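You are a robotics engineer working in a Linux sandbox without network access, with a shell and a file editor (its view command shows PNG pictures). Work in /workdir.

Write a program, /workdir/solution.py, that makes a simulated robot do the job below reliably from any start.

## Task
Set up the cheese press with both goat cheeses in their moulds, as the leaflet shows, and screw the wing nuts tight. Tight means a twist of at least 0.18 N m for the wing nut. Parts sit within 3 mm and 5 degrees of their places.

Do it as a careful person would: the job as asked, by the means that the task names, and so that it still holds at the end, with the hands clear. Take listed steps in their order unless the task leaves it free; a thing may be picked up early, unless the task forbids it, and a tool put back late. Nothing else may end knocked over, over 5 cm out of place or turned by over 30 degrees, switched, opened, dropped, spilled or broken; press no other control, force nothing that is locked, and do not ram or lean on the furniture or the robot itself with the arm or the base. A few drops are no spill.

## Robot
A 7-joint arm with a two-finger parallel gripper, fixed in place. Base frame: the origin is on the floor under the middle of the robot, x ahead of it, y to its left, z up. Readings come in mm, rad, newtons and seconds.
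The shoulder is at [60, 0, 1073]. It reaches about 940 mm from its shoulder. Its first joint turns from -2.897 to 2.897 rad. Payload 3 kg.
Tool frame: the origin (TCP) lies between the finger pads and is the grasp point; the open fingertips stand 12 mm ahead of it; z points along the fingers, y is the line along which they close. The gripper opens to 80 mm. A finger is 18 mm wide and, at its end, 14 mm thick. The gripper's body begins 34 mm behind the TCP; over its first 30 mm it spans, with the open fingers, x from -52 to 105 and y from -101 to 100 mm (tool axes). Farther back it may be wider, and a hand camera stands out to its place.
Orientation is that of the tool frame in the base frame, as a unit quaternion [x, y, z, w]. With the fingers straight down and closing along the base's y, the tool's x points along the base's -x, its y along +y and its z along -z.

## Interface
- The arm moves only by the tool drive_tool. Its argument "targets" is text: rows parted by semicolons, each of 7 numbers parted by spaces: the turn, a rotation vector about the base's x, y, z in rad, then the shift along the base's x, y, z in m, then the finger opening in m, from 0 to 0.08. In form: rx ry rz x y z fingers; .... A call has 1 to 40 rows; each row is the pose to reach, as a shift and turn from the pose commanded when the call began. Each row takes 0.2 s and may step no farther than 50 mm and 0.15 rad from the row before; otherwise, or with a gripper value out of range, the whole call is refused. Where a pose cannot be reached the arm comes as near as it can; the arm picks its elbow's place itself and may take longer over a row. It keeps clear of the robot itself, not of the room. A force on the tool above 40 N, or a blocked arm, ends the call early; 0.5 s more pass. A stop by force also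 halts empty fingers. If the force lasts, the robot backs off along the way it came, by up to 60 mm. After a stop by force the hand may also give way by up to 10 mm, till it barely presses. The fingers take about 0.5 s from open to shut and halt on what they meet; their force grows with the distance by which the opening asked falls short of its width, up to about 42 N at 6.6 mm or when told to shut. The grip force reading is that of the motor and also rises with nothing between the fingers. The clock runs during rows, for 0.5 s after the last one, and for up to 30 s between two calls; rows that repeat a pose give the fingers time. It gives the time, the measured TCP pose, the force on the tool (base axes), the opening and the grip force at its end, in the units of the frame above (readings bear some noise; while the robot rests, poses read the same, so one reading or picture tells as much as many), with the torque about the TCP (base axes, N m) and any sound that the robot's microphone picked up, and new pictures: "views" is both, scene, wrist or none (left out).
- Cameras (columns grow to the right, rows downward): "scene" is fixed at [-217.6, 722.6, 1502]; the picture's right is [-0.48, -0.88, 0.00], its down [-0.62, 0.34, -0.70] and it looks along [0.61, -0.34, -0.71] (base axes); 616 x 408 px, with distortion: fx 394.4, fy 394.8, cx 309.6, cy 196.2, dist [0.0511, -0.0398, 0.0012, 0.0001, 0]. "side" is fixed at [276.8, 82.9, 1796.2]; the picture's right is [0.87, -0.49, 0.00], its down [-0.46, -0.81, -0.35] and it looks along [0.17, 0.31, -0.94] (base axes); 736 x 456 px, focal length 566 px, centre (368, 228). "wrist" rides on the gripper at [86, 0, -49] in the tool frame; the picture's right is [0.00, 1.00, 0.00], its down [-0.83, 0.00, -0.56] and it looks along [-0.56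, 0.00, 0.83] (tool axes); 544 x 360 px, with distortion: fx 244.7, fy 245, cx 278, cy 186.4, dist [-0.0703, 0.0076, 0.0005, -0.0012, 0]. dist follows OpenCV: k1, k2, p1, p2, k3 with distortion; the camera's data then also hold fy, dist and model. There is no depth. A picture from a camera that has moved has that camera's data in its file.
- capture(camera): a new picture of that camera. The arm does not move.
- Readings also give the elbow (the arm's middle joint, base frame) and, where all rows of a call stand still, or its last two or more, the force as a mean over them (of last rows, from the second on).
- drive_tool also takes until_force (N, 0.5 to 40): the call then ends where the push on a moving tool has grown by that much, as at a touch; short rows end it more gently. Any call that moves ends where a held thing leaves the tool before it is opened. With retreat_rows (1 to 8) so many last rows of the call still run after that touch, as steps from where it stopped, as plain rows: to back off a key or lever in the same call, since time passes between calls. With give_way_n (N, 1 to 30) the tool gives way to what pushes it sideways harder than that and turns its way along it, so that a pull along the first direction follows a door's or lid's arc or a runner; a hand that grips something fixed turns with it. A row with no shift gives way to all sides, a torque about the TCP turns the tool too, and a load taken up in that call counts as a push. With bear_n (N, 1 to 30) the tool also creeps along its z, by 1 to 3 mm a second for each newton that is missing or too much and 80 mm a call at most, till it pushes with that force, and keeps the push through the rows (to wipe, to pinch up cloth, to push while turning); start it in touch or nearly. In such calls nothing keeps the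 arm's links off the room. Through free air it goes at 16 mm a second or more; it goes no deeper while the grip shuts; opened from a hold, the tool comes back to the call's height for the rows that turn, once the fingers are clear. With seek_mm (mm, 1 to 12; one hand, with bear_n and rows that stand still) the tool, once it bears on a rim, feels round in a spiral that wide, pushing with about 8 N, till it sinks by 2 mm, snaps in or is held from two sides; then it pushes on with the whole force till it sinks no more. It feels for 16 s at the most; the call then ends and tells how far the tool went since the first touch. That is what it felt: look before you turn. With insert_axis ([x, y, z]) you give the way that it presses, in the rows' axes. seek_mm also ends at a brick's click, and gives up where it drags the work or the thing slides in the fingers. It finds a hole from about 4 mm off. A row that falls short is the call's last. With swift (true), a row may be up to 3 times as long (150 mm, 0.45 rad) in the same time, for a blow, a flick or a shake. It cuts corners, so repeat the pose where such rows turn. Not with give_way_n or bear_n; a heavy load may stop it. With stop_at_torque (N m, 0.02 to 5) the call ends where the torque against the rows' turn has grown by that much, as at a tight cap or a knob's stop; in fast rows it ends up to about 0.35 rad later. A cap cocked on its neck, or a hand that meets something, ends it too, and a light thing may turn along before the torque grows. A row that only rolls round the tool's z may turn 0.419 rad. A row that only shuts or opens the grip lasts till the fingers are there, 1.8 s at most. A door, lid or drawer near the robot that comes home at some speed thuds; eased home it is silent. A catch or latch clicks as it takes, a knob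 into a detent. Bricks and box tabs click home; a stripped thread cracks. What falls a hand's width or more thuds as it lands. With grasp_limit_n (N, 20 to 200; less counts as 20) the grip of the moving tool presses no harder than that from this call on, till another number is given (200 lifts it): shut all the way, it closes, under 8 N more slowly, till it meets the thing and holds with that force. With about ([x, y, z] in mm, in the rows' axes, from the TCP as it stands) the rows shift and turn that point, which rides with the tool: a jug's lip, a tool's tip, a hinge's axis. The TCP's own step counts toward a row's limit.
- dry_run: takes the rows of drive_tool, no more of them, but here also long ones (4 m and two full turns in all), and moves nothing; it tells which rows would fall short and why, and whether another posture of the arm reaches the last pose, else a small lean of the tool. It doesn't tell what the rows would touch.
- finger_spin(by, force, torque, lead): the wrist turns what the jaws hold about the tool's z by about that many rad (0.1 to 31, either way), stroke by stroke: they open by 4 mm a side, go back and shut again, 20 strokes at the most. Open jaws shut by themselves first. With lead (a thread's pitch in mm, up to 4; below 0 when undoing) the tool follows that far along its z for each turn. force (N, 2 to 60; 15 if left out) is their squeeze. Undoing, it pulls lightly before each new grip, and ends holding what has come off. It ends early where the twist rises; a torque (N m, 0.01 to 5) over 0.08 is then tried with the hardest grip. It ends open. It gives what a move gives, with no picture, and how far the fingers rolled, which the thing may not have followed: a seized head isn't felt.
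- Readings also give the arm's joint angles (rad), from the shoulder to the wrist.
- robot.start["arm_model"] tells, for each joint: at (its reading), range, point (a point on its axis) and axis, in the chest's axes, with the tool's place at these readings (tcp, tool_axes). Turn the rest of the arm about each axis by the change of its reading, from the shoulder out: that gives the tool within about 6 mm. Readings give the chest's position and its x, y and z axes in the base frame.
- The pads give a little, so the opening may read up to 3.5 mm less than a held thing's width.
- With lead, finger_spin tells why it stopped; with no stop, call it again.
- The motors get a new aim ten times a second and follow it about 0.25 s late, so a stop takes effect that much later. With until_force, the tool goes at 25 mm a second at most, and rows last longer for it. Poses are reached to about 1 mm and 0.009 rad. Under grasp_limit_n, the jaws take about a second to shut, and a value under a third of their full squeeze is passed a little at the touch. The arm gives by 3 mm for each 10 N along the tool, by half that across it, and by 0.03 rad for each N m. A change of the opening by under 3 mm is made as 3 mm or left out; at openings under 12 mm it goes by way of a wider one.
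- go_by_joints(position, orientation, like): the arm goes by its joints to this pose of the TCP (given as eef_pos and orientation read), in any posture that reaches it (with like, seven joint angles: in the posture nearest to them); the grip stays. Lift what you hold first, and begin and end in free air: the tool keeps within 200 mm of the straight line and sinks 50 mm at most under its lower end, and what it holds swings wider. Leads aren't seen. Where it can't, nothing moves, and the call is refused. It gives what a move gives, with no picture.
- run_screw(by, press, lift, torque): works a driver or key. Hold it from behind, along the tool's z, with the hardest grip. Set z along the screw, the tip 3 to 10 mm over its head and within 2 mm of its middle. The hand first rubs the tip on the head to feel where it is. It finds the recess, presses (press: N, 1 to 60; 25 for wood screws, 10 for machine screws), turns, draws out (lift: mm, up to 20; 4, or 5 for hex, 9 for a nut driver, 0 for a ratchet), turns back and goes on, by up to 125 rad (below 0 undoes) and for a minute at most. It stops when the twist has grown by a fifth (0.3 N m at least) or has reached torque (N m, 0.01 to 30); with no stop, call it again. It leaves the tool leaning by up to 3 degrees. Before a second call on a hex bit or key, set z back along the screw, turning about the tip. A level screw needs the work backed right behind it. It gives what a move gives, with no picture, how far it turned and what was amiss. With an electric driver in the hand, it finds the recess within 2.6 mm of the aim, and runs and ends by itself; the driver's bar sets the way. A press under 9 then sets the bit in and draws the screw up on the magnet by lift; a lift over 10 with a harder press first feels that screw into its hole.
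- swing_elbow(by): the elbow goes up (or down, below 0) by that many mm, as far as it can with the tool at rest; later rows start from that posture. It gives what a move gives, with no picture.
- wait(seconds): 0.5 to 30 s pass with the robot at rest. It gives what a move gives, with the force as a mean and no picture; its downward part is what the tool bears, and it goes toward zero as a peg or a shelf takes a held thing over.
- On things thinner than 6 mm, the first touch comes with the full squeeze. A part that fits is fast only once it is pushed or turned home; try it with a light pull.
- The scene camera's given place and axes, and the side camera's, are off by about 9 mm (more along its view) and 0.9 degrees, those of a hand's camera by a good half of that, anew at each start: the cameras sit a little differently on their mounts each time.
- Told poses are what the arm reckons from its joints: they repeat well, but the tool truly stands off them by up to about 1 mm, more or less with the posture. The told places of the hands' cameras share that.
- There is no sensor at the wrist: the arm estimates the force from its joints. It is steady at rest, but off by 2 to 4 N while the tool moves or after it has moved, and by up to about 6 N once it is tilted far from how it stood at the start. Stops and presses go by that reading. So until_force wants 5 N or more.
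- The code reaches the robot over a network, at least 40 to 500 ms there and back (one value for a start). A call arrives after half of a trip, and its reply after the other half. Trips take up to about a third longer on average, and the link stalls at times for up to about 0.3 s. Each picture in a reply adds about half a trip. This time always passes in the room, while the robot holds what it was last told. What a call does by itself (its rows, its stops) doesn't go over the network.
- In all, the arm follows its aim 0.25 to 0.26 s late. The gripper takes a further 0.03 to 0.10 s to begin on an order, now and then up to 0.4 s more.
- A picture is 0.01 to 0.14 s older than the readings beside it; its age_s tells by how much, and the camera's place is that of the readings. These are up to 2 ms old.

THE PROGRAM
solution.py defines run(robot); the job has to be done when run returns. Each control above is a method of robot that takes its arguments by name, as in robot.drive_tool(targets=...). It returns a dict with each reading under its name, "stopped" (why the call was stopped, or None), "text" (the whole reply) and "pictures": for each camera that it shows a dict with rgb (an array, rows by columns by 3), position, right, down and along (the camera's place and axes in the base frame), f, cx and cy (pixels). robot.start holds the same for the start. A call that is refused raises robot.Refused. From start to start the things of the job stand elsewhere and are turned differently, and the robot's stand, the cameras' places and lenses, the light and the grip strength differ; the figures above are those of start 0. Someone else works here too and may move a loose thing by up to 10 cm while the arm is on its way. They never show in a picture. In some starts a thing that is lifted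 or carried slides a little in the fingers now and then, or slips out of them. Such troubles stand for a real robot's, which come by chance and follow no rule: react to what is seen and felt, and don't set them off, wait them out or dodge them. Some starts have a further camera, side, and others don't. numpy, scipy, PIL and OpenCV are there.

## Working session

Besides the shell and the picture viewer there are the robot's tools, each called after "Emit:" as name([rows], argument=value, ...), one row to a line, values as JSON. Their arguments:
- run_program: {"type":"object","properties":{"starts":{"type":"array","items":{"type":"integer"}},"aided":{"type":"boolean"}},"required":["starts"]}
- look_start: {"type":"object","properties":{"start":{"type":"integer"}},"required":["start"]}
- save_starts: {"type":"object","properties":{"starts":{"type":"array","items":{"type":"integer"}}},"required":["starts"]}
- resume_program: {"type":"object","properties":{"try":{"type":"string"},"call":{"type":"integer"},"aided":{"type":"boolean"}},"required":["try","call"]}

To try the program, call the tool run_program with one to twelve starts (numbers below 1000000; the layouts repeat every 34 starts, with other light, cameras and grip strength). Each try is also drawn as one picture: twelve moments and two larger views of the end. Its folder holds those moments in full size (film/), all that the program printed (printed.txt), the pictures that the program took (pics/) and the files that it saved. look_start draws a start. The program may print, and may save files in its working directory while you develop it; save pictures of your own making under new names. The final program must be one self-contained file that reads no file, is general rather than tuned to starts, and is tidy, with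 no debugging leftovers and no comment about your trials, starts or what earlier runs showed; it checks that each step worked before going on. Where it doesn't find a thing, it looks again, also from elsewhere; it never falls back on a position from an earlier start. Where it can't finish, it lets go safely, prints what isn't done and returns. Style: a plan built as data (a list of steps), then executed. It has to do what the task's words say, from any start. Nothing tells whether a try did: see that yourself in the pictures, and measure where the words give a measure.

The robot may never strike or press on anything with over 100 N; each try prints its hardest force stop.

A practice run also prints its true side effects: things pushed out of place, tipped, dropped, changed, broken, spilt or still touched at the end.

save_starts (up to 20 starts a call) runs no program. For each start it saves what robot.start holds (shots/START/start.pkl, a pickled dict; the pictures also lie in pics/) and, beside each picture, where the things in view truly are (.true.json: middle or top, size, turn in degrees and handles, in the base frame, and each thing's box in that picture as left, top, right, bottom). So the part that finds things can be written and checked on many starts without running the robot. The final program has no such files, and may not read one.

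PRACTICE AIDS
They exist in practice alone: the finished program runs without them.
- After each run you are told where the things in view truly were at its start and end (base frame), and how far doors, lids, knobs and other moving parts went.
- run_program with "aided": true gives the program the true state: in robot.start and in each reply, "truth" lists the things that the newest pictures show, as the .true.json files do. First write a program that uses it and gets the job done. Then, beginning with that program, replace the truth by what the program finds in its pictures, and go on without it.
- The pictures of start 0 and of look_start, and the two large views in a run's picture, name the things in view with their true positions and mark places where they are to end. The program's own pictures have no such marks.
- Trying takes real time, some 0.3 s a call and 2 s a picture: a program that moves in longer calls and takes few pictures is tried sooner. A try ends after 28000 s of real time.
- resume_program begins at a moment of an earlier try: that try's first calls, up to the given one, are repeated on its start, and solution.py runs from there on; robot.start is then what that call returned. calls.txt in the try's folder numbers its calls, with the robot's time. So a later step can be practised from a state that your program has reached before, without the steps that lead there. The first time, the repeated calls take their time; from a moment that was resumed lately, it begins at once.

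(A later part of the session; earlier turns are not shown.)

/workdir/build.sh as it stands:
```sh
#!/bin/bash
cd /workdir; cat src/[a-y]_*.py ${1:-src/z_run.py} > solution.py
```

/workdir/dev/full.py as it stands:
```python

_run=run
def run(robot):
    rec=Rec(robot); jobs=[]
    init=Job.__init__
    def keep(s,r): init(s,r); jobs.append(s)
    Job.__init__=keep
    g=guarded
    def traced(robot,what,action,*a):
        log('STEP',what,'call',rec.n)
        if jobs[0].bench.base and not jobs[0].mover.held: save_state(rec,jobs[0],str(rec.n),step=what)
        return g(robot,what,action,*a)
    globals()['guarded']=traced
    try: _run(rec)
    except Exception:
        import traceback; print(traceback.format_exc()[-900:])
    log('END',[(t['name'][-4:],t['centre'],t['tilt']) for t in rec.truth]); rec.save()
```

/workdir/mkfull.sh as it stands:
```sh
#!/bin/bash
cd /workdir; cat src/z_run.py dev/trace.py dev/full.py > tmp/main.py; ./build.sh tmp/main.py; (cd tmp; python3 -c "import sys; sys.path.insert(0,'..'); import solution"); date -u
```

```bash
cd /workdir && ./mkfull.sh && rm -rf tmp/src_031 && cp -r src tmp/src_031; df -h /workdir | tail -1; du -sh runs; free -m
```

```text
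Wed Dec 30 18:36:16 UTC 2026
/dev/vda        252G  5.5G   76G   7% /
3.9G	runs
               total        used        free      shared  buff/cache   available
Mem:            3984         377        3553          13         280        3607
Swap:              0           0           0
```

Emit:
run_program(starts=[4,6,10,23,24,28,33,42,43,53], aided=true)

```text
start 4: the program ran to its end; ended at 987 s after 336 calls; force stops 1, the hardest at 40 N; side effects: none; picture: runs/031_start4/film.png
truly, at the start (base frame, mm): cheese press base middle [602.0, -189.0, 802.0], turned -90.0 degrees; whey pan middle [550.0, 201.0, 757.0], turned -66.0 degrees; cheese mould middle [675.0, 222.0, 775.0], turned 86.0 degrees; fresh goat cheese middle [735.0, -513.0, 765.0], turned -98.0 degrees; wooden follower middle [654.0, -397.0, 768.0], turned -91.0 degrees; cheese mould middle [582.0, 41.0, 775.0], turned -109.0 degrees; fresh goat cheese middle [569.0, -485.0, 765.0], turned -91.0 degrees; wooden follower middle [661.0, -469.0, 768.0], turned 30.0 degrees; pressure bar middle [743.0, 56.0, 763.0], turned 93.0 degrees; wing nut middle [739.0, -395.0, 757.0], turned -16.0 degrees; wing nut middle [609.0, -551.0, 749.0], turned -81.0 degrees
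truly, at the end (base frame, mm): cheese press base middle [602.0, -189.0, 802.0], turned -90.0 degrees; whey pan middle [602.0, -189.0, 764.0], turned 90.0 degrees; cheese mould middle [602.0, -231.0, 786.0], turned 104.0 degrees; fresh goat cheese middle [602.0, -145.0, 780.0], turned 36.0 degrees; wooden follower middle [602.0, -148.0, 817.0], turned -68.0 degrees; cheese mould middle [602.0, -147.0, 786.0], turned -104.0 degrees; fresh goat cheese middle [603.0, -232.0, 780.0], turned 65.0 degrees; wooden follower middle [603.0, -232.0, 817.0], turned 125.0 degrees; pressure bar middle [603.0, -189.0, 844.0], turned -90.0 degrees; wing nut middle [602.0, -87.0, 863.0], turned 59.0 degrees; wing nut middle [602.0, -291.0, 862.0], turned -11.0 degrees; cheese press leaflet middle [903.0, -169.0, 873.0], turned -86.0 degrees; curd board middle [645.0, -442.0, 744.0], turned -91.0 degrees; mould board middle [645.0, 108.0, 748.0], turned -89.0 degrees
Trying to put a cheese into the left mould: the cheese did not come up with the hand.
Looking for the cheese again.
Trying to set a wing nut on the right rod: the hand was stopped on its way (stopped in row 18: the held thing left the tool; the commanded pose is now the measured one).
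Looking for the nut again.
Moving the nut to where it can be taken.
The nut took a twist of 0.44 N m.
The nut took a twist of 0.45 N m.
The press is set up and both nuts are tight.

start 6: the program ran to its end; ended at 816 s after 309 calls; force stops 0; side effects: none; picture: runs/031_start6/film.png
truly, at the start (base frame, mm): cheese press base middle [585.0, 325.0, 802.0], turned -44.0 degrees; whey pan middle [286.0, 506.0, 756.0], turned 174.0 degrees; cheese mould middle [350.0, 667.0, 775.0], turned 58.0 degrees; fresh goat cheese middle [766.0, 194.0, 765.0], turned 38.0 degrees; wooden follower middle [930.0, 166.0, 766.0], turned 56.0 degrees; cheese mould middle [519.0, 502.0, 775.0], turned -31.0 degrees; fresh goat cheese middle [768.0, 89.0, 765.0], turned -45.0 degrees; wooden follower middle [868.0, 121.0, 768.0], turned -17.0 degrees; pressure bar middle [481.0, 630.0, 763.0], turned -45.0 degrees; wing nut middle [801.0, 299.0, 757.0], turned 124.0 degrees; wing nut middle [722.0, 258.0, 750.0], turned -146.0 degrees; mould board middle [414.0, 563.0, 748.0], turned -45.0 degrees
truly, at the end (base frame, mm): cheese press base middle [585.0, 325.0, 802.0], turned -44.0 degrees; whey pan middle [586.0, 325.0, 764.0], turned -44.0 degrees; cheese mould middle [616.0, 296.0, 786.0], turned 169.0 degrees; fresh goat cheese middle [615.0, 297.0, 780.0], turned 49.0 degrees; wooden follower middle [617.0, 297.0, 817.0], turned -24.0 degrees; cheese mould middle [556.0, 355.0, 786.0], turned -170.0 degrees; fresh goat cheese middle [554.0, 355.0, 780.0], turned 132.0 degrees; wooden follower middle [557.0, 355.0, 817.0], turned 155.0 degrees; pressure bar middle [587.0, 325.0, 844.0], turned -44.0 degrees; wing nut middle [659.0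, 254.0, 863.0], turned -48.0 degrees; wing nut middle [512.0, 396.0, 863.0], turned -53.0 degrees; cheese press leaflet middle [750.0, 574.0, 873.0], turned -47.0 degrees; curd board middle [789.0, 174.0, 744.0], turned -45.0 degrees; mould board middle [414.0, 563.0, 748.0], turned -45.0 degrees
The nut took a twist of 0.47 N m.
The nut took a twist of 0.45 N m.
The press is set up and both nuts are tight.

start 10: the program ran to its end; ended at 765 s after 288 calls; force stops 0; side effects: none; picture: runs/031_start10/film.png
truly, at the start (base frame, mm): cheese press base middle [596.0, -26.0, 802.0], turned -92.0 degrees; whey pan middle [521.0, 257.0, 757.0], turned -65.0 degrees; cheese mould middle [679.0, 333.0, 775.0], turned 1.0 degrees; fresh goat cheese middle [556.0, -240.0, 765.0], turned -90.0 degrees; wooden follower middle [627.0, -224.0, 768.0], turned -112.0 degrees; cheese mould middle [669.0, 225.0, 775.0], turned -48.0 degrees; fresh goat cheese middle [703.0, -232.0, 765.0], turned 92.0 degrees; wooden follower middle [639.0, -330.0, 768.0], turned -90.0 degrees; pressure bar middle [736.0, 255.0, 763.0], turned -90.0 degrees; wing nut middle [709.0, -337.0, 757.0], turned 171.0 degrees; wing nut middle [510.0, -392.0, 749.0], turned 133.0 degrees; mould board middle [641.0, 255.0, 748.0], turned -90.0 degrees; cheese press leaflet middle [883.0, -3.0, 873.0], turned -91.0 degrees; curd board middle [631.0, -285.0, 744.0], turned -90.0 degrees
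truly, at the end (base frame, mm): cheese press base middle [596.0, -26.0, 802.0], turned -92.0 degrees; whey pan middle [597.0, -26.0, 764.0], turned -92.0 degrees; cheese mould middle [595.0, -68.0, 786.0], turned -53.0 degrees; fresh goat cheese middle [597.0, 18.0, 780.0], turned 133.0 degrees; wooden follower middle [599.0, 16.0, 817.0], turned 44.0 degrees; cheese mould middle [598.0, 17.0, 786.0], turned -141.0 degrees; fresh goat cheese middle [596.0, -67.0, 780.0], turned 74.0 degrees; wooden follower middle [595.0, -68.0, 817.0], turned 99.0 degrees; pressure bar middle [597.0, -25.0, 844.0], turned -92.0 degrees; wing nut middle [592.0, -128.0, 862.0], turned 170.0 degrees; wing nut middle [599.0, 76.0, 863.0], turned 14.0 degrees; cheese press leaflet middle [883.0, -3.0, 873.0], turned -91.0 degrees; curd board middle [631.0, -285.0, 744.0], turned -90.0 degrees; mould board middle [641.0, 255.0, 748.0], turned -90.0 degrees
The nut took a twist of 0.44 N m.
The nut took a twist of 0.51 N m.
The press is set up and both nuts are tight.

start 23: the program ran to its end; ended at 1058 s after 352 calls; force stops 0; side effects: none; picture: runs/031_start23/film.png
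truly, at the start (base frame, mm): cheese press base middle [533.0, 119.0, 802.0], turned -94.0 degrees; whey pan middle [486.0, 508.0, 757.0], turned 71.0 degrees; cheese mould middle [509.0, 336.0, 775.0], turned 43.0 degrees; fresh goat cheese middle [663.0, -174.0, 765.0], turned -2.0 degrees; wooden follower middle [670.0, -243.0, 765.0], turned -80.0 degrees; cheese mould middle [617.0, 339.0, 775.0], turned 165.0 degrees; fresh goat cheese middle [506.0, -180.0, 765.0], turned -90.0 degrees; wooden follower middle [599.0, -206.0, 768.0], turned 171.0 degrees; pressure bar middle [686.0, 405.0, 763.0], turned -90.0 degrees; wing nut middle [698.0, -28.0, 749.0], turned -34.0 degrees; wing nut middle [574.0, -44.0, 757.0], turned 1.0 degrees; mould board middle [591.0, 405.0, 748.0], turned -90.0 degrees
truly, at the end (base frame, mm): cheese press base middle [534.0, 119.0, 802.0], turned -94.0 degrees; whey pan middle [534.0, 119.0, 764.0], turned 86.0 degrees; cheese mould middle [536.0, 161.0, 786.0], turned -4.0 degrees; fresh goat cheese middle [532.0, 76.0, 780.0], turned 143.0 degrees; wooden follower middle [532.0, 76.0, 817.0], turned -109.0 degrees; cheese mould middle [531.0, 77.0, 786.0], turned 154.0 degrees; fresh goat cheese middle [536.0, 160.0, 780.0], turned -131.0 degrees; wooden follower middle [537.0, 160.0, 817.0], turned 54.0 degrees; pressure bar middle [535.0, 118.0, 844.0], turned -94.0 degrees; wing nut middle [527.0, 17.0, 862.0], turned -142.0 degrees; wing nut middle [540.0, 221.0, 864.0], turned 80.0 degrees; cheese press leaflet middle [858.0, 164.0, 873.0], turned -91.0 degrees; mould board middle [591.0, 405.0, 748.0], turned -90.0 degrees; curd board middle [581.0, -135.0, 744.0], turned -90.0 degrees
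Trying to put a cheese into the left mould: the hand was stopped on its way (stopped in row 3: the held thing left the tool; the commanded pose is now the measured one).
Looking for the cheese again.
Trying to put a cheese into the left mould: the cheese did not come up with the hand.
Looking for the cheese again.
Looking for the nut again.
Trying to set a wing nut on the right rod: the nut did not come up with the hand.
Looking for the nut again.
Looking for the nut again.
The nut took a twist of 0.42 N m.
The nut took a twist of 0.42 N m.
The press is set up and both nuts are tight.

start 24: the program ran to its end; ended at 711 s after 258 calls; force stops 0; side effects: none; picture: runs/031_start24/film.png
truly, at the start (base frame, mm): cheese press base middle [532.0, -84.0, 802.0], turned -86.0 degrees; whey pan middle [460.0, 140.0, 756.0], turned -97.0 degrees; cheese mould middle [533.0, 289.0, 775.0], turned 36.0 degrees; fresh goat cheese middle [689.0, -252.0, 765.0], turned -86.0 degrees; wooden follower middle [596.0, -263.0, 768.0], turned 84.0 degrees; cheese mould middle [565.0, 125.0, 775.0], turned -140.0 degrees; fresh goat cheese middle [517.0, -394.0, 765.0], turned -87.0 degrees; wooden follower middle [605.0, -432.0, 768.0], turned 150.0 degrees; pressure bar middle [686.0, 205.0, 763.0], turned -90.0 degrees; wing nut middle [609.0, -342.0, 757.0], turned 1.0 degrees; wing nut middle [526.0, -461.0, 752.0], turned -165.0 degrees; mould board middle [591.0, 205.0, 748.0], turned -90.0 degrees
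truly, at the end (base frame, mm): cheese press base middle [531.0, -84.0, 802.0], turned -86.0 degrees; whey pan middle [531.0, -84.0, 764.0], turned 94.0 degrees; cheese mould middle [534.0, -126.0, 786.0], turned 125.0 degrees; fresh goat cheese middle [533.0, -127.0, 780.0], turned 67.0 degrees; wooden follower middle [530.0, -42.0, 817.0], turned 85.0 degrees; cheese mould middle [529.0, -42.0, 786.0], turned 55.0 degrees; fresh goat cheese middle [531.0, -44.0, 780.0], turned -94.0 degrees; wooden follower middle [535.0, -127.0, 816.0], turned -6.0 degrees; pressure bar middle [532.0, -84.0, 843.0], turned -86.0 degrees; wing nut middle [525.0, 18.0, 863.0], turned -68.0 degrees; wing nut middle [538.0, -186.0, 862.0], turned 153.0 degrees; cheese press leaflet middle [847.0, -90.0, 873.0], turned -88.0 degrees; mould board middle [591.0, 205.0, 748.0], turned -90.0 degrees; curd board middle [589.0, -345.0, 744.0], turned -87.0 degrees
The nut took a twist of 0.44 N m.
The nut took a twist of 0.42 N m.
The press is set up and both nuts are tight.

start 28: the program ran to its end; ended at 837 s after 273 calls; force stops 0; side effects: none; picture: runs/031_start28/film.png
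truly, at the start (base frame, mm): cheese press base middle [601.0, -171.0, 802.0], turned -92.0 degrees; whey pan middle [532.0, 109.0, 757.0], turned 76.0 degrees; cheese mould middle [679.0, 246.0, 773.0], turned 4.0 degrees; fresh goat cheese middle [627.0, -451.0, 765.0], turned 51.0 degrees; wooden follower middle [626.0, -357.0, 768.0], turned 160.0 degrees; cheese mould middle [659.0, 50.0, 775.0], turned -90.0 degrees; fresh goat cheese middle [556.0, -480.0, 765.0], turned -90.0 degrees; wooden follower middle [753.0, -354.0, 767.0], turned -105.0 degrees; pressure bar middle [736.0, 105.0, 763.0], turned -90.0 degrees; wing nut middle [741.0, -416.0, 757.0], turned -159.0 degrees; wing nut middle [754.0, -540.0, 749.0], turned -124.0 degrees; mould board middle [641.0, 105.0, 748.0], turned -90.0 degrees
truly, at the end (base frame, mm): cheese press base middle [601.0, -171.0, 802.0], turned -92.0 degrees; whey pan middle [602.0, -172.0, 764.0], turned 88.0 degrees; cheese mould middle [601.0, -213.0, 786.0], turned -6.0 degrees; fresh goat cheese middle [600.0, -216.0, 780.0], turned 70.0 degrees; wooden follower middle [603.0, -130.0, 817.0], turned 1.0 degrees; cheese mould middle [603.0, -131.0, 786.0], turned -102.0 degrees; fresh goat cheese middle [601.0, -131.0, 780.0], turned -178.0 degrees; wooden follower middle [601.0, -213.0, 817.0], turned -144.0 degrees; pressure bar middle [602.0, -171.0, 844.0], turned -92.0 degrees; wing nut middle [605.0, -69.0, 863.0], turned -113.0 degrees; wing nut middle [597.0, -273.0, 863.0], turned -92.0 degrees; cheese press leaflet middle [904.0, -170.0, 873.0], turned -93.0 degrees; mould board middle [641.0, 105.0, 748.0], turned -90.0 degrees; curd board middle [631.0, -435.0, 744.0], turned -90.0 degrees
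The nut took a twist of 0.42 N m.
The nut took a twist of 0.45 N m.
The press is set up and both nuts are tight.

start 33: the program ran to its end; ended at 883 s after 265 calls; force stops 0; side effects: none; picture: runs/031_start33/film.png
truly, at the start (base frame, mm): cheese press base middle [552.0, 373.0, 802.0], turned -53.0 degrees; whey pan middle [301.0, 522.0, 757.0], turned 108.0 degrees; cheese mould middle [320.0, 712.0, 775.0], turned -47.0 degrees; fresh goat cheese middle [669.0, 188.0, 765.0], turned -45.0 degrees; wooden follower middle [705.0, 248.0, 768.0], turned -47.0 degrees; cheese mould middle [390.0, 599.0, 775.0], turned -36.0 degrees; fresh goat cheese middle [733.0, 125.0, 765.0], turned -45.0 degrees; wooden follower middle [880.0, 181.0, 765.0], turned 7.0 degrees; pressure bar middle [424.0, 743.0, 758.0], turned 147.0 degrees; wing nut middle [749.0, 353.0, 749.0], turned 56.0 degrees; wing nut middle [773.0, 309.0, 757.0], turned 85.0 degrees; mould board middle [371.0, 613.0, 748.0], turned -46.0 degrees
truly, at the end (base frame, mm): cheese press base middle [552.0, 373.0, 802.0], turned -53.0 degrees; whey pan middle [553.0, 373.0, 764.0], turned 128.0 degrees; cheese mould middle [578.0, 340.0, 786.0], turned -171.0 degrees; fresh goat cheese middle [529.0, 405.0, 780.0], turned -44.0 degrees; wooden follower middle [529.0, 407.0, 817.0], turned 22.0 degrees; cheese mould middle [528.0, 407.0, 786.0], turned -128.0 degrees; fresh goat cheese middle [579.0, 338.0, 780.0], turned -2.0 degrees; wooden follower middle [578.0, 339.0, 817.0], turned -85.0 degrees; pressure bar middle [467.0, 781.0, 747.0], turned 147.0 degrees; wing nut middle [749.0, 353.0, 749.0], turned 56.0 degrees; wing nut middle [772.0, 306.0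, 757.0], turned 85.0 degrees; mould board middle [371.0, 613.0, 748.0], turned -46.0 degrees; cheese press leaflet middle [753.0, 570.0, 873.0], turned -45.0 degrees
Trying to lay the bar over the rods: the bar did not come up with the hand.
Looking for the bar again.
Moving the bar to where it can be taken.
Looking for the bar again.
Trying to lay the bar over the rods: the bar lies where the fingers can't take it.
Trying to lay the bar over the rods: the fingers closed to 0 mm on the bar, not to 33 mm.
Looking for the bar again.
Moving the bar to where it can be taken.
Moving the bar to where it can be taken.
Moving the bar to where it can be taken.
Moving the bar to where it can be taken.
Moving the bar to where it can be taken.
Trying to lay the bar over the rods: the bar lies where the fingers can't take it.
Trying to lay the bar over the rods: the bar lies where the fingers can't take it.
Trying to lay the bar over the rods: the bar is not where it was.
Looking for the bar again.
Trying to lay the bar over the rods: the bar lies where the fingers can't take it.
Trying to lay the bar over the rods: the hand was stopped on its way (stopped in row 2: the held thing left the tool; the commanded pose is now the measured one).
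Not done: lay the bar over the rods; set a wing nut on the left rod; set a wing nut on the right rod; run the left nut down to the bar; run the right nut down to the bar; tighten the right nut; tighten the left nut; check the finished press

start 42: the program ran to its end; ended at 938 s after 339 calls; force stops 0; side effects: none; picture: runs/031_start42/film.png
truly, at the start (base frame, mm): cheese press base middle [536.0, 363.0, 802.0], turned -44.0 degrees; whey pan middle [227.0, 559.0, 756.0], turned -25.0 degrees; cheese mould middle [287.0, 704.0, 774.0], turned 48.0 degrees; fresh goat cheese middle [669.0, 188.0, 765.0], turned -45.0 degrees; wooden follower middle [696.0, 280.0, 768.0], turned 28.0 degrees; cheese mould middle [430.0, 572.0, 775.0], turned -45.0 degrees; fresh goat cheese middle [733.0, 125.0, 765.0], turned -45.0 degrees; wooden follower middle [822.0, 188.0, 768.0], turned -160.0 degrees; pressure bar middle [489.0, 618.0, 763.0], turned -39.0 degrees; wing nut middle [796.0, 345.0, 750.0], turned 161.0 degrees; wing nut middle [850.0, 258.0, 757.0], turned -159.0 degrees; curd board middle [754.0, 210.0, 744.0], turned -45.0 degrees
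truly, at the end (base frame, mm): cheese press base middle [536.0, 363.0, 802.0], turned -44.0 degrees; whey pan middle [536.0, 364.0, 764.0], turned -44.0 degrees; cheese mould middle [566.0, 333.0, 786.0], turned 64.0 degrees; fresh goat cheese middle [505.0, 393.0, 780.0], turned -22.0 degrees; wooden follower middle [506.0, 393.0, 817.0], turned 177.0 degrees; cheese mould middle [505.0, 393.0, 786.0], turned 162.0 degrees; fresh goat cheese middle [564.0, 333.0, 780.0], turned 103.0 degrees; wooden follower middle [566.0, 333.0, 817.0], turned -166.0 degrees; pressure bar middle [536.0, 363.0, 844.0], turned 136.0 degrees; wing nut middle [609.0, 291.0, 862.0], turned 46.0 degrees; wing nut middle [463.0, 434.0, 863.0], turned 88.0 degrees; cheese press leaflet middle [756.0, 569.0, 873.0], turned -45.0 degrees; curd board middle [751.0, 207.0, 744.0], turned -45.0 degrees; mould board middle [379.0, 598.0, 748.0], turned -45.0 degrees
Trying to set a wing nut on the left rod: the hand was stopped on its way (stopped in row 10: the held thing left the tool; the commanded pose is now the measured one).
Looking for the nut again.
The nut took a twist of 0.43 N m.
The nut took a twist of 0.44 N m.
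The press is set up and both nuts are tight.

start 43: the program ran to its end; ended at 830 s after 327 calls; force stops 0; side effects: none; picture: runs/031_start43/film.png
truly, at the start (base frame, mm): cheese press base middle [594.0, -94.0, 802.0], turned -89.0 degrees; whey pan middle [527.0, 288.0, 757.0], turned 79.0 degrees; cheese mould middle [525.0, 104.0, 775.0], turned -133.0 degrees; fresh goat cheese middle [556.0, -290.0, 765.0], turned -90.0 degrees; wooden follower middle [639.0, -290.0, 768.0], turned -90.0 degrees; cheese mould middle [647.0, 334.0, 775.0], turned -157.0 degrees; fresh goat cheese middle [705.0, -303.0, 765.0], turned -78.0 degrees; wooden follower middle [628.0, -393.0, 768.0], turned 83.0 degrees; pressure bar middle [770.0, 262.0, 758.0], turned 105.0 degrees; wing nut middle [729.0, -442.0, 749.0], turned -1.0 degrees; wing nut middle [519.0, -439.0, 749.0], turned -150.0 degrees; mould board middle [641.0, 205.0, 748.0], turned -90.0 degrees
truly, at the end (base frame, mm): cheese press base middle [594.0, -94.0, 802.0], turned -89.0 degrees; whey pan middle [594.0, -95.0, 764.0], turned 90.0 degrees; cheese mould middle [595.0, -52.0, 786.0], turned 103.0 degrees; fresh goat cheese middle [596.0, -52.0, 780.0], turned -173.0 degrees; wooden follower middle [596.0, -51.0, 817.0], turned -51.0 degrees; cheese mould middle [595.0, -136.0, 786.0], turned 155.0 degrees; fresh goat cheese middle [596.0, -136.0, 780.0], turned 72.0 degrees; wooden follower middle [596.0, -136.0, 817.0], turned -56.0 degrees; pressure bar middle [595.0, -94.0, 844.0], turned 90.0 degrees; wing nut middle [595.0, -196.0, 863.0], turned -138.0 degrees; wing nut middle [593.0, 8.0, 863.0], turned -66.0 degrees; cheese press leaflet middle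 [909.0, -90.0, 873.0], turned -93.0 degrees; curd board middle [630.0, -334.0, 744.0], turned -90.0 degrees; mould board middle [642.0, 204.0, 748.0], turned -90.0 degrees
The nut took a twist of 0.69 N m.
The nut took a twist of 0.43 N m.
The press is set up and both nuts are tight.

start 53: the program ran to its end; ended at 1322 s after 450 calls; force stops 0; side effects: none; picture: runs/031_start53/film.png
truly, at the start (base frame, mm): cheese press base middle [561.0, 363.0, 802.0], turned -41.0 degrees; whey pan middle [326.0, 471.0, 757.0], turned -62.0 degrees; cheese mould middle [354.0, 622.0, 775.0], turned -99.0 degrees; fresh goat cheese middle [669.0, 188.0, 765.0], turned -45.0 degrees; wooden follower middle [776.0, 235.0, 768.0], turned -21.0 degrees; cheese mould middle [467.0, 534.0, 775.0], turned 98.0 degrees; fresh goat cheese middle [733.0, 124.0, 765.0], turned -45.0 degrees; wooden follower middle [872.0, 175.0, 765.0], turned -69.0 degrees; pressure bar middle [465.0, 661.0, 763.0], turned -41.0 degrees; wing nut middle [825.0, 127.0, 749.0], turned 114.0 degrees; wing nut middle [909.0, 239.0, 749.0], turned -27.0 degrees
truly, at the end (base frame, mm): cheese press base middle [561.0, 363.0, 802.0], turned -40.0 degrees; whey pan middle [561.0, 363.0, 764.0], turned -40.0 degrees; cheese mould middle [592.0, 335.0, 786.0], turned -131.0 degrees; fresh goat cheese middle [528.0, 390.0, 780.0], turned -141.0 degrees; wooden follower middle [529.0, 391.0, 817.0], turned -13.0 degrees; cheese mould middle [530.0, 391.0, 786.0], turned 41.0 degrees; fresh goat cheese middle [591.0, 333.0, 780.0], turned -40.0 degrees; wooden follower middle [592.0, 334.0, 817.0], turned 179.0 degrees; pressure bar middle [561.0, 364.0, 844.0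], turned 139.0 degrees; wing nut middle [638.0, 297.0, 862.0], turned -113.0 degrees; wing nut middle [483.0, 429.0, 863.0], turned 95.0 degrees; mould board middle [374.0, 600.0, 748.0], turned -46.0 degrees; cheese press leaflet middle [778.0, 578.0, 873.0], turned -45.0 degrees; curd board middle [755.0, 210.0, 744.0], turned -45.0 degrees
Trying to stand the right mould in the pan: the hand was stopped on its way (stopped in row 12: the held thing left the tool; the commanded pose is now the measured one).
Looking for the mould again.
Looking for the follower again.
Trying to lay the bar over the rods: the hand was stopped on its way (stopped in row 8: the held thing left the tool; the commanded pose is now the measured one).
Looking for the bar again.
Moving the bar to where it can be taken.
Moving the bar to where it can be taken.
Moving the bar to where it can be taken.
Moving the bar to where it can be taken.
Moving the bar to where it can be taken.
Moving the bar to where it can be taken.
Trying to lay the bar over the rods: the bar does not stay in its place.
Trying to set a wing nut on the left rod: the hand was stopped on its way (stopped in row 9: the held thing left the tool; the commanded pose is now the measured one).
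Looking for the nut again.
Looking for the nut again.
The nut took a twist of 0.47 N m.
The nut took a twist of 0.42 N m.
The press is set up and both nuts are tight.
```

```bash
cd /workdir; awk '/STEP lay the bar/{f=1} f' runs/031_start33/log.txt | cut -c1-200 | sed 's/stopped in row/SR/; s/the force on the tool changed by as much as was asked.*/force/' | head -120
```

```text
 527 STEP lay the bar over the rods call 108
 531 #109 drive 16 {'views': 'wrist'} t326 [412.9 719.0 873.4] F[-1.0 0.3 0.3] M-0.06 w79.9 g0.1 q3 -0.02 q7 -0.01 
 535 #110 drive 22 {'views': 'wrist'} t332 [431.5 718.0 873.0] F[-0.8 -2.1 0.6] M0.12 w79.9 g0.1 q3 0.36 q7 -2.25 
 536 #111 swing  {'by': 200} t333 [431.2 718.2 873.1] F[-0.1 -0.9 0.1] M0.04 w79.9 g0.0 q3 0.15 q7 -2.38 
 539 INSPECT bar True q0.87 [426.1 742.9 758.1] d[1.2 -1.0 2.1] r[4.6 -2.9 -0.2] tilt 28 roll -3 err[2.1 -0.1 0.1] tilt 27.7/27
 556 CHOOSE bar rest w32 o46 c29.1 makeshift lean 19
 573 #113 drive 38 {'views': 'wrist'} t358 [339.8 798.7 813.5] F[-0.5 -1.1 0.7] M0.00 w46.1 g0.1 q3 -0.36 q7 1.51 
 574 #114 swing  {'by': 200} t360 [339.8 798.7 813.5] F[-0.4 0.9 1.5] M-0.03 w46.1 g0.1 q3 -0.18 q7 1.57 
 575 REFIT bar q0.89 d[-0.2 0.1 -0.0] r[-0.1 -0.0 -0.0] err[1.9 0.1 0.0] tilt 27.8/27
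 577 #116 drive 7 {'until_force': 8} t363 [338.7 799.1 765.7] F[-0.4 0.1 0.9] M0.05 w46.1 g0.0 q3 -0.17 q7 1.58 
 579 #117 drive 15 {'until_force': 6} t366 [338.7 799.3 762.8] F[-0.2 -1.8 1.0] M0.04 w46.1 g0.5 q3 -0.17 q7 1.59 SR 15: force
 580 #118 drive 2  t367 [338.6 799.6 762.8] F[-0.3 -1.4 0.4] M0.03 w46.1 g0.2 q3 -0.17 q7 1.59 
 582 #119 drive 2 {'grasp_limit_n': 200} t368 [339.2 800.0 763.9] F[-0.6 -1.9 0.3] M0.00 w31.0 g26.7 q3 -0.17 q7 1.59 
 584 #120 drive 5  t370 [338.8 799.9 783.8] F[-0.1 -0.3 -0.7] M-0.05 w14.0 g26.8 q3 -0.17 q7 1.58 
 584 SETBACK the bar did not come up with the hand
 584 STEP free the hand call 120
 586 #121 drive 2  t371 [338.7 799.9 783.6] F[0.1 -0.4 0.0] M-0.05 w29.9 g0.0 q3 -0.17 q7 1.58 
 588 #122 drive 6  t373 [339.1 799.9 843.9] F[-1.0 -0.5 -0.2] M0.03 w29.9 g0.1 q3 -0.18 q7 1.58 
 588 STEP lay the bar over the rods call 122
 591 #123 drive 14 {'views': 'wrist'} t377 [359.3 738.0 920.5] F[-0.1 -0.7 -0.4] M-0.02 w79.6 g0.1 q3 -0.19 q7 1.07 
 596 #124 drive 17 {'views': 'wrist'} t381 [441.5 678.6 919.8] F[-1.3 -1.1 0.9] M0.06 w79.6 g0.0 q3 0.03 q7 -0.74 
 601 #125 drive 23 {'views': 'wrist'} t387 [425.6 745.0 932.9] F[-0.4 -0.4 0.9] M0.07 w79.6 g0.1 q3 0.41 q7 -2.94 
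 602 #126 swing  {'by': 200} t388 [426.0 744.9 933.2] F[0.6 0.0 0.4] M0.07 w79.6 g0.0 q3 0.27 q7 -3.01 
 610 REFOUND bar q0.00 [457.8 742.2 759.8] tilt 82 roll -2
 616 #128 drive 4 {'views': 'wrist'} t394 [451.1 729.2 880.0] F[-1.1 -0.9 0.1] M-0.09 w79.6 g0.0 q3 0.25 q7 -3.00 
 619 #129 drive 13 {'views': 'wrist'} t398 [447.4 673.3 858.8] F[-0.5 0.1 0.8] M0.03 w79.6 g0.1 q3 0.05 q7 -2.15 
 621 INSPECT bar True q0.75 [436.2 754.2 759.9] d[-21.6 12.0 0.2] r[0.8 -0.4 -0.0] tilt 83 roll -2 err[1.2 0.2 -1.1] tilt 83.3/97
 624 #130 drive 8 {'views': 'wrist'} t402 [444.0 709.1 871.8] F[-0.1 -0.6 0.1] M0.07 w79.6 g0.1 q3 -0.08 q7 -1.84 
 628 #131 drive 15 {'views': 'wrist'} t406 [430.2 741.1 879.2] F[0.1 -0.4 0.7] M0.02 w79.6 g0.0 q3 0.18 q7 -3.04 
 630 INSPECT bar True q0.78 [436.2 754.2 760.3] d[0.0 -0.0 0.3] r[-0.2 0.1 -0.0] tilt 83 roll -2 err[1.2 0.2 -0.7] tilt 83.0/97
 631 NOCHOICE bar
 635 #132 drive 8 {'views': 'wrist'} t411 [435.0 751.1 816.4] F[0.4 -1.7 1.5] M0.11 w0.0 g20.2 q3 0.06 q7 -2.85 
 635 REFIT bar q0.83 d[0.0 0.0 0.2] r[0.2 -0.0 0.0] err[1.2 0.2 -0.6] tilt 83.2/97
 637 #133 drive 4 {'until_force': 8} t413 [434.3 751.3 793.2] F[0.4 -1.4 2.1] M0.12 w0.0 g20.2 q3 0.03 q7 -2.87 
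 640 #134 drive 16 {'until_force': 6} t416 [434.6 751.7 791.6] F[0.1 -2.5 0.9] M0.13 w0.0 g19.8 q3 0.03 q7 -2.87 SR 12: force
 642 #135 drive 6  t418 [434.2 751.8 791.4] F[1.1 -1.7 3.8] M0.11 w0.0 g20.0 q3 0.03 q7 -2.87 
 644 #136 drive 9 {'until_force': 12} t420 [426.8 722.7 788.8] F[0.0 -0.1 0.5] M0.09 w0.0 g19.6 q3 0.01 q7 -2.84 
 645 #137 drive 1  t421 [426.8 722.6 793.2] F[-0.4 -1.0 0.6] M0.09 w0.0 g19.7 q3 0.01 q7 -2.83 
 646 #138 drive 5  t422 [426.5 721.6 837.6] F[0.2 0.5 0.5] M-0.03 w0.0 g19.6 q3 0.03 q7 -2.83 
 648 #139 drive 4 {'views': 'wrist'} t424 [406.2 686.1 868.6] F[0.7 -0.9 1.1] M0.06 w79.9 g0.1 q3 0.01 q7 -2.82 
 652 #140 drive 15 {'views': 'wrist'} t428 [422.7 659.2 854.1] F[0.1 1.4 0.7] M-0.08 w79.9 g0.1 q3 0.09 q7 -2.02 
 653 INSPECT bar False q0.78 [431.2 735.2 760.4] d[0.0 0.0 0.0] r[0.0 0.0 0.0] tilt 83 roll -2 err[-12.8 -23.8 13.4] tilt 83.2/0
 657 #141 drive 9 {'views': 'wrist'} t432 [457.3 642.0 920.8] F[0.4 -1.0 2.8] M0.02 w79.9 g0.0 q3 -0.23 q7 -1.69 
 661 #142 drive 18 {'views': 'wrist'} t437 [431.5 737.3 946.6] F[-0.5 0.3 0.3] M-0.09 w79.9 g0.0 q3 0.05 q7 -3.11 
 668 #143 drive 31 {'views': 'wrist'} t444 [383.7 689.6 934.6] F[0.4 -1.5 0.0] M0.09 w79.9 g0.1 q3 -0.52 q7 0.20 
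 668 #144 swing  {'by': 200} t445 [383.6 689.8 934.7] F[-1.1 -0.7 -1.6] M-0.01 w79.9 g0.0 q3 -0.39 q7 0.24 
 669 #145 swing  {'by': 200} t446 [384.0 689.7 934.8] F[-0.4 0.1 -0.4] M0.05 w79.9 g0.0 q3 -0.16 q7 0.32 
 674 REFOUND bar q0.00 [445.3 758.6 746.8] tilt 1 roll -0
 680 #147 drive 17 {'views': 'wrist'} t454 [400.5 730.1 855.6] F[-0.3 1.1 2.3] M0.03 w79.9 g0.1 q3 -0.27 q7 1.25 
 685 #148 drive 25 {'views': 'wrist'} t461 [448.4 706.6 855.8] F[-0.2 -0.7 0.8] M0.02 w79.9 g0.0 q3 0.29 q7 -1.25 
 687 INSPECT bar True q0.72 [444.5 759.5 746.6] d[-0.5 1.0 -0.1] r[1.2 -1.7 -0.3] tilt 1 roll 0 err[0.5 0.5 -0.4] tilt 1.3/0
 700 NOCHOICE bar
 701 SETBACK the bar lies where the fingers can't take it
 701 STEP free the hand call 148
 710 #149 drive 2  t475 [448.4 706.7 856.0] F[-0.1 -0.6 1.2] M0.01 w79.9 g0.1 q3 0.29 q7 -1.25 
 711 #150 drive 4  t477 [448.9 706.3 889.9] F[-1.0 -1.2 1.4] M0.05 w79.9 g0.1 q3 0.31 q7 -1.25 
 711 STEP lay the bar over the rods call 150
 714 #151 drive 3 {'views': 'wrist'} t478 [447.9 707.6 855.5] F[0.3 -2.1 0.8] M0.02 w79.9 g0.1 q3 0.29 q7 -1.24 
 719 #152 drive 18 {'views': 'wrist'} t483 [438.5 745.8 866.4] F[-0.1 -1.9 2.5] M0.09 w79.9 g0.0 q3 0.57 q7 -2.87 
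 720 #153 swing  {'by': 200} t484 [438.0 746.1 867.4] F[-1.1 0.9 0.4] M0.00 w79.9 g0.1 q3 0.22 q7 -3.03 
 723 INSPECT bar True q0.65 [445.6 759.4 757.0] d[4.0 3.1 12.0] r[28.4 -25.9 0.6] tilt 40 roll 0 err[1.6 0.4 10.0] tilt 39.7/0
 731 CHOOSE bar rest w33 o42 c16.7 makeshift lean 20
 739 #155 drive 20 {'views': 'wrist'} t495 [521.4 685.6 809.0] F[-0.7 -1.0 0.6] M-0.03 w41.8 g0.0 q3 -0.15 q7 -1.45 
 739 REFIT bar q0.43 d[-0.0 0.0 0.0] r[-0.0 -0.0 -0.0] err[1.6 0.4 10.1] tilt 39.7/0
 741 #156 drive 6 {'until_force': 8} t498 [520.9 687.0 767.5] F[-0.1 -0.2 1.0] M0.06 w41.8 g0.0 q3 -0.14 q7 -1.44 
 743 #157 drive 16 {'until_force': 6} t502 [520.6 686.1 763.3] F[0.9 -1.0 2.9] M0.01 w41.8 g0.0 q3 -0.14 q7 -1.44 SR 16: force
 744 #158 drive 2  t503 [521.6 686.3 764.4] F[0.3 0.2 0.9] M-0.05 w41.8 g0.0 q3 -0.14 q7 -1.44 
 745 #159 drive 2 {'grasp_limit_n': 200} t504 [521.4 686.5 765.1] F[0.4 0.8 4.4] M0.09 w0.0 g19.2 q3 -0.14 q7 -1.44 
 745 SETBACK the fingers closed to 0 mm on the bar, not to 33 mm
 745 STEP free the hand call 159
 746 #160 drive 2  t505 [521.5 686.5 764.1] F[-1.1 1.2 0.4] M0.04 w29.9 g0.1 q3 -0.14 q7 -1.44 
 748 #161 drive 6  t507 [520.9 686.0 824.3] F[0.9 -1.4 1.2] M0.13 w29.9 g0.1 q3 -0.13 q7 -1.44 
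 748 STEP lay the bar over the rods call 161
 750 #162 drive 5 {'views': 'wrist'} t510 [449.3 707.1 865.9] F[-0.1 -1.4 0.9] M0.14 w79.9 g0.1 q3 -0.08 q7 -1.50 
 754 #163 drive 18 {'views': 'wrist'} t515 [439.0 745.9 877.7] F[0.3 0.1 2.2] M0.01 w79.9 g0.1 q3 0.23 q7 -3.01 
 757 INSPECT bar False q0.65 [445.6 759.4 757.1] d[0.0 0.0 0.0] r[0.0 0.0 0.0] tilt 40 roll 0 err[-4.4 -8.6 10.1] tilt 39.7/0
 760 #164 drive 4 {'views': 'wrist'} t518 [445.9 761.0 942.9] F[0.1 -0.5 0.2] M0.05 w79.9 g0.0 q3 0.26 q7 -3.04 
 763 #165 drive 13 {'views': 'wrist'} t522 [457.8 655.9 912.4] F[1.0 0.1 0.8] M0.16 w79.9 g0.0 q3 0.13 q7 -2.22 
 768 #166 drive 24 {'views': 'wrist'} t527 [397.0 713.8 931.4] F[-0.8 -2.3 1.5] M-0.01 w79.9 g0.1 q3 -0.43 q7 0.25 
 769 #167 swing  {'by': 200} t529 [397.2 714.2 931.6] F[0.3 -0.9 0.9] M0.18 w79.9 g0.0 q3 -0.22 q7 0.31 
 775 REFOUND bar q0.00 [451.6 767.6 746.7] tilt 1 roll 0
 781 #169 drive 17 {'views': 'wrist'} t537 [406.9 739.7 855.9] F[-1.1 0.6 1.6] M0.07 w79.9 g0.0 q3 -0.32 q7 1.23 
 787 #170 drive 25 {'views': 'wrist'} t543 [455.4 715.4 856.1] F[-1.7 -2.0 -0.2] M-0.01 w79.9 g0.1 q3 0.20 q7 -1.31 
 788 INSPECT bar True q0.77 [451.4 768.0 746.8] d[-0.0 0.6 0.1] r[1.8 -1.4 -0.0] tilt 1 roll 0 err[1.4 -0.0 -0.2] tilt 1.1/0
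 805 NOCHOICE bar
 820 #171 drive 19 {'views': 'wrist'} t563 [449.1 764.9 788.9] F[1.2 -0.4 0.8] M0.07 w0.0 g21.6 q3 0.33 q7 -2.67 
 820 REFIT bar q0.89 d[-0.0 -0.3 0.3] r[-0.5 0.4 0.0] err[1.4 -0.3 0.1] tilt 0.5/0
 822 #172 drive 4 {'until_force': 8} t565 [450.7 765.1 771.1] F[-1.0 -1.7 2.2] M0.10 w0.0 g20.8 q3 0.33 q7 -2.68 
 825 #173 drive 17 {'until_force': 6} t568 [450.3 765.5 769.3] F[-1.7 0.0 0.9] M-0.01 w0.0 g21.0 q3 0.33 q7 -2.68 SR 13: force
 827 #174 drive 6  t570 [451.4 765.2 769.0] F[-2.5 -1.4 5.6] M0.00 w0.0 g21.0 q3 0.33 q7 -2.69 
 830 #175 drive 9 {'until_force': 12} t572 [424.0 772.6 769.0] F[2.9 -1.3 6.9] M0.08 w0.0 g21.0 q3 0.29 q7 -2.60 
 831 #176 drive 1  t573 [422.3 772.3 769.8] F[2.5 -0.3 2.9] M0.09 w0.0 g21.6 q3 0.29 q7 -2.60 
 833 #177 drive 5  t575 [422.2 772.1 814.9] F[-0.2 -0.7 1.2] M0.06 w0.0 g21.3 q3 0.31 q7 -2.59 
 835 #178 drive 8 {'views': 'wrist'} t577 [427.9 758.9 867.7] F[-0.3 -2.5 1.3] M0.11 w79.9 g0.1 q3 0.50 q7 -2.90 
 836 #179 swing  {'by': 200} t578 [428.2 758.6 867.7] F[0.9 -1.2 0.7] M0.21 w79.9 g0.0 q3 0.34 q7 -2.97 
 836 #180 swing  {'by': 200} t579 [428.1 758.9 867.9] F[1.0 -1.0 -0.3] M0.10 w79.9 g0.1 q3 0.16 q7 -3.06 
 840 #182 drive 13 {'views': 'wrist'} t583 [427.5 702.8 846.5] F[-2.0 -1.8 0.4] M-0.06 w79.9 g0.1 q3 0.03 q7 -2.25 
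 842 INSPECT bar True q0.63 [441.0 770.9 747.4] d[5.7 -1.8 0.3] r[-4.5 3.4 0.0] tilt 5 roll 0 err[1.0 -0.1 0.4] tilt 5.2/0
 855 NOCHOICE bar
 868 #183 drive 15 {'views': 'wrist'} t601 [318.1 838.2 790.0] F[-1.1 -0.8 1.3] M-0.12 w0.0 g20.9 q3 0.21 q7 -3.05 
 868 REFIT bar q0.88 d[-0.3 -0.4 0.5] r[-0.7 0.3 0.0] err[0.7 -0.5 0.9] tilt 5.9/0
 870 #184 drive 5 {'until_force': 8} t603 [317.9 838.6 758.4] F[1.2 -1.6 0.4] M0.10 w0.0 g21.1 q3 0.22 q7 -3.08 
 872 #185 drive 9 {'until_force': 12} t606 [343.8 823.3 758.6] F[-0.3 -2.0 0.2] M0.01 w0.0 g21.6 q3 0.24 q7 -3.11 
 873 #186 drive 1  t606 [340.6 825.5 759.2] F[-1.0 -2.3 -0.7] M-0.12 w0.0 g21.6 q3 0.24 q7 -3.11 
 874 #187 drive 5  t608 [340.6 824.8 803.2] F[0.8 -0.6 0.7] M0.01 w0.0 g21.3 q3 0.21 q7 -3.11 
 876 #188 drive 10 {'views': 'wrist'} t611 [458.6 742.4 867.8] F[-0.3 -2.2 0.7] M0.08 w79.6 g0.0 q3 0.14 q7 -2.74 
 880 #189 drive 13 {'views': 'wrist'} t614 [448.0 683.8 840.5] F[-1.4 -0.2 0.8] M-0.03 w79.6 g0.0 q3 0.04 q7 -1.96 
 881 INSPECT bar True q0.67 [458.4 761.9 748.1] d[0.3 0.9 0.3] r[-2.4 1.9 -1.3] tilt 9 roll 0 err[0.4 -0.1 1.1] tilt 9.0/0
 892 NOCHOICE bar
 903 #190 drive 13 {'views': 'wrist'} t631 [455.4 760.1 793.4] F[1.8 0.1 0.2] M-0.02 w0.0 g18.0 q3 -0.35 q7 -2.25 
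 907 #191 swing  {'by': 200} t632 [455.3 760.1 793.5] F[1.8 0.1 0.1] M-0.02 w0.0 g18.5 q3 -0.35 q7 -2.25 
 908 #192 swing  {'by': 200} t633 [455.3 760.1 793.5] F[1.9 0.0 0.1] M-0.01 w0.0 g18.6 q3 -0.35 q7 -2.25 
 909 #193 swing  {'by': 200} t634 [455.3 760.1 793.5] F[1.8 0.1 0.1] M-0.02 w0.0 g18.8 q3 -0.35 q7 -2.25 
 909 REFIT bar q0.56 d[-0.1 0.0 -0.8] r[1.0 -1.3 0.2] err[0.1 -0.2 0.3] tilt 7.4/0
 910 #195 drive 4 {'until_force': 8} t635 [456.0 759.7 774.0] F[1.0 0.2 0.9] M0.06 w0.0 g18.5 q3 -0.35 q7 -2.23 
 913 #196 drive 17 {'until_force': 6} t639 [456.0 760.3 769.1] F[0.5 0.7 2.2] M-0.01 w0.0 g17.8 q3 -0.34 q7 -2.23 SR 14: force
 915 #197 drive 6  t641 [456.1 760.6 769.1] F[0.8 0.1 5.5] M-0.01 w0.0 g18.2 q3 -0.34 q7 -2.23 
 919 #198 drive 12 {'until_force': 12} t644 [418.5 770.5 769.1] F[1.4 -1.2 6.6] M0.06 w0.0 g18.3 q3 -0.36 q7 -2.16 
 920 #199 drive 1  t644 [416.8 770.1 769.5] F[-0.6 0.3 2.2] M-0.01 w0.0 g18.2 q3 -0.36 q7 -2.16 
 921 #200 drive 5  t646 [417.1 770.7 815.5] F[1.1 0.2 0.8] M0.07 w0.0 g18.5 q3 -0.35 q7 -2.18 
```

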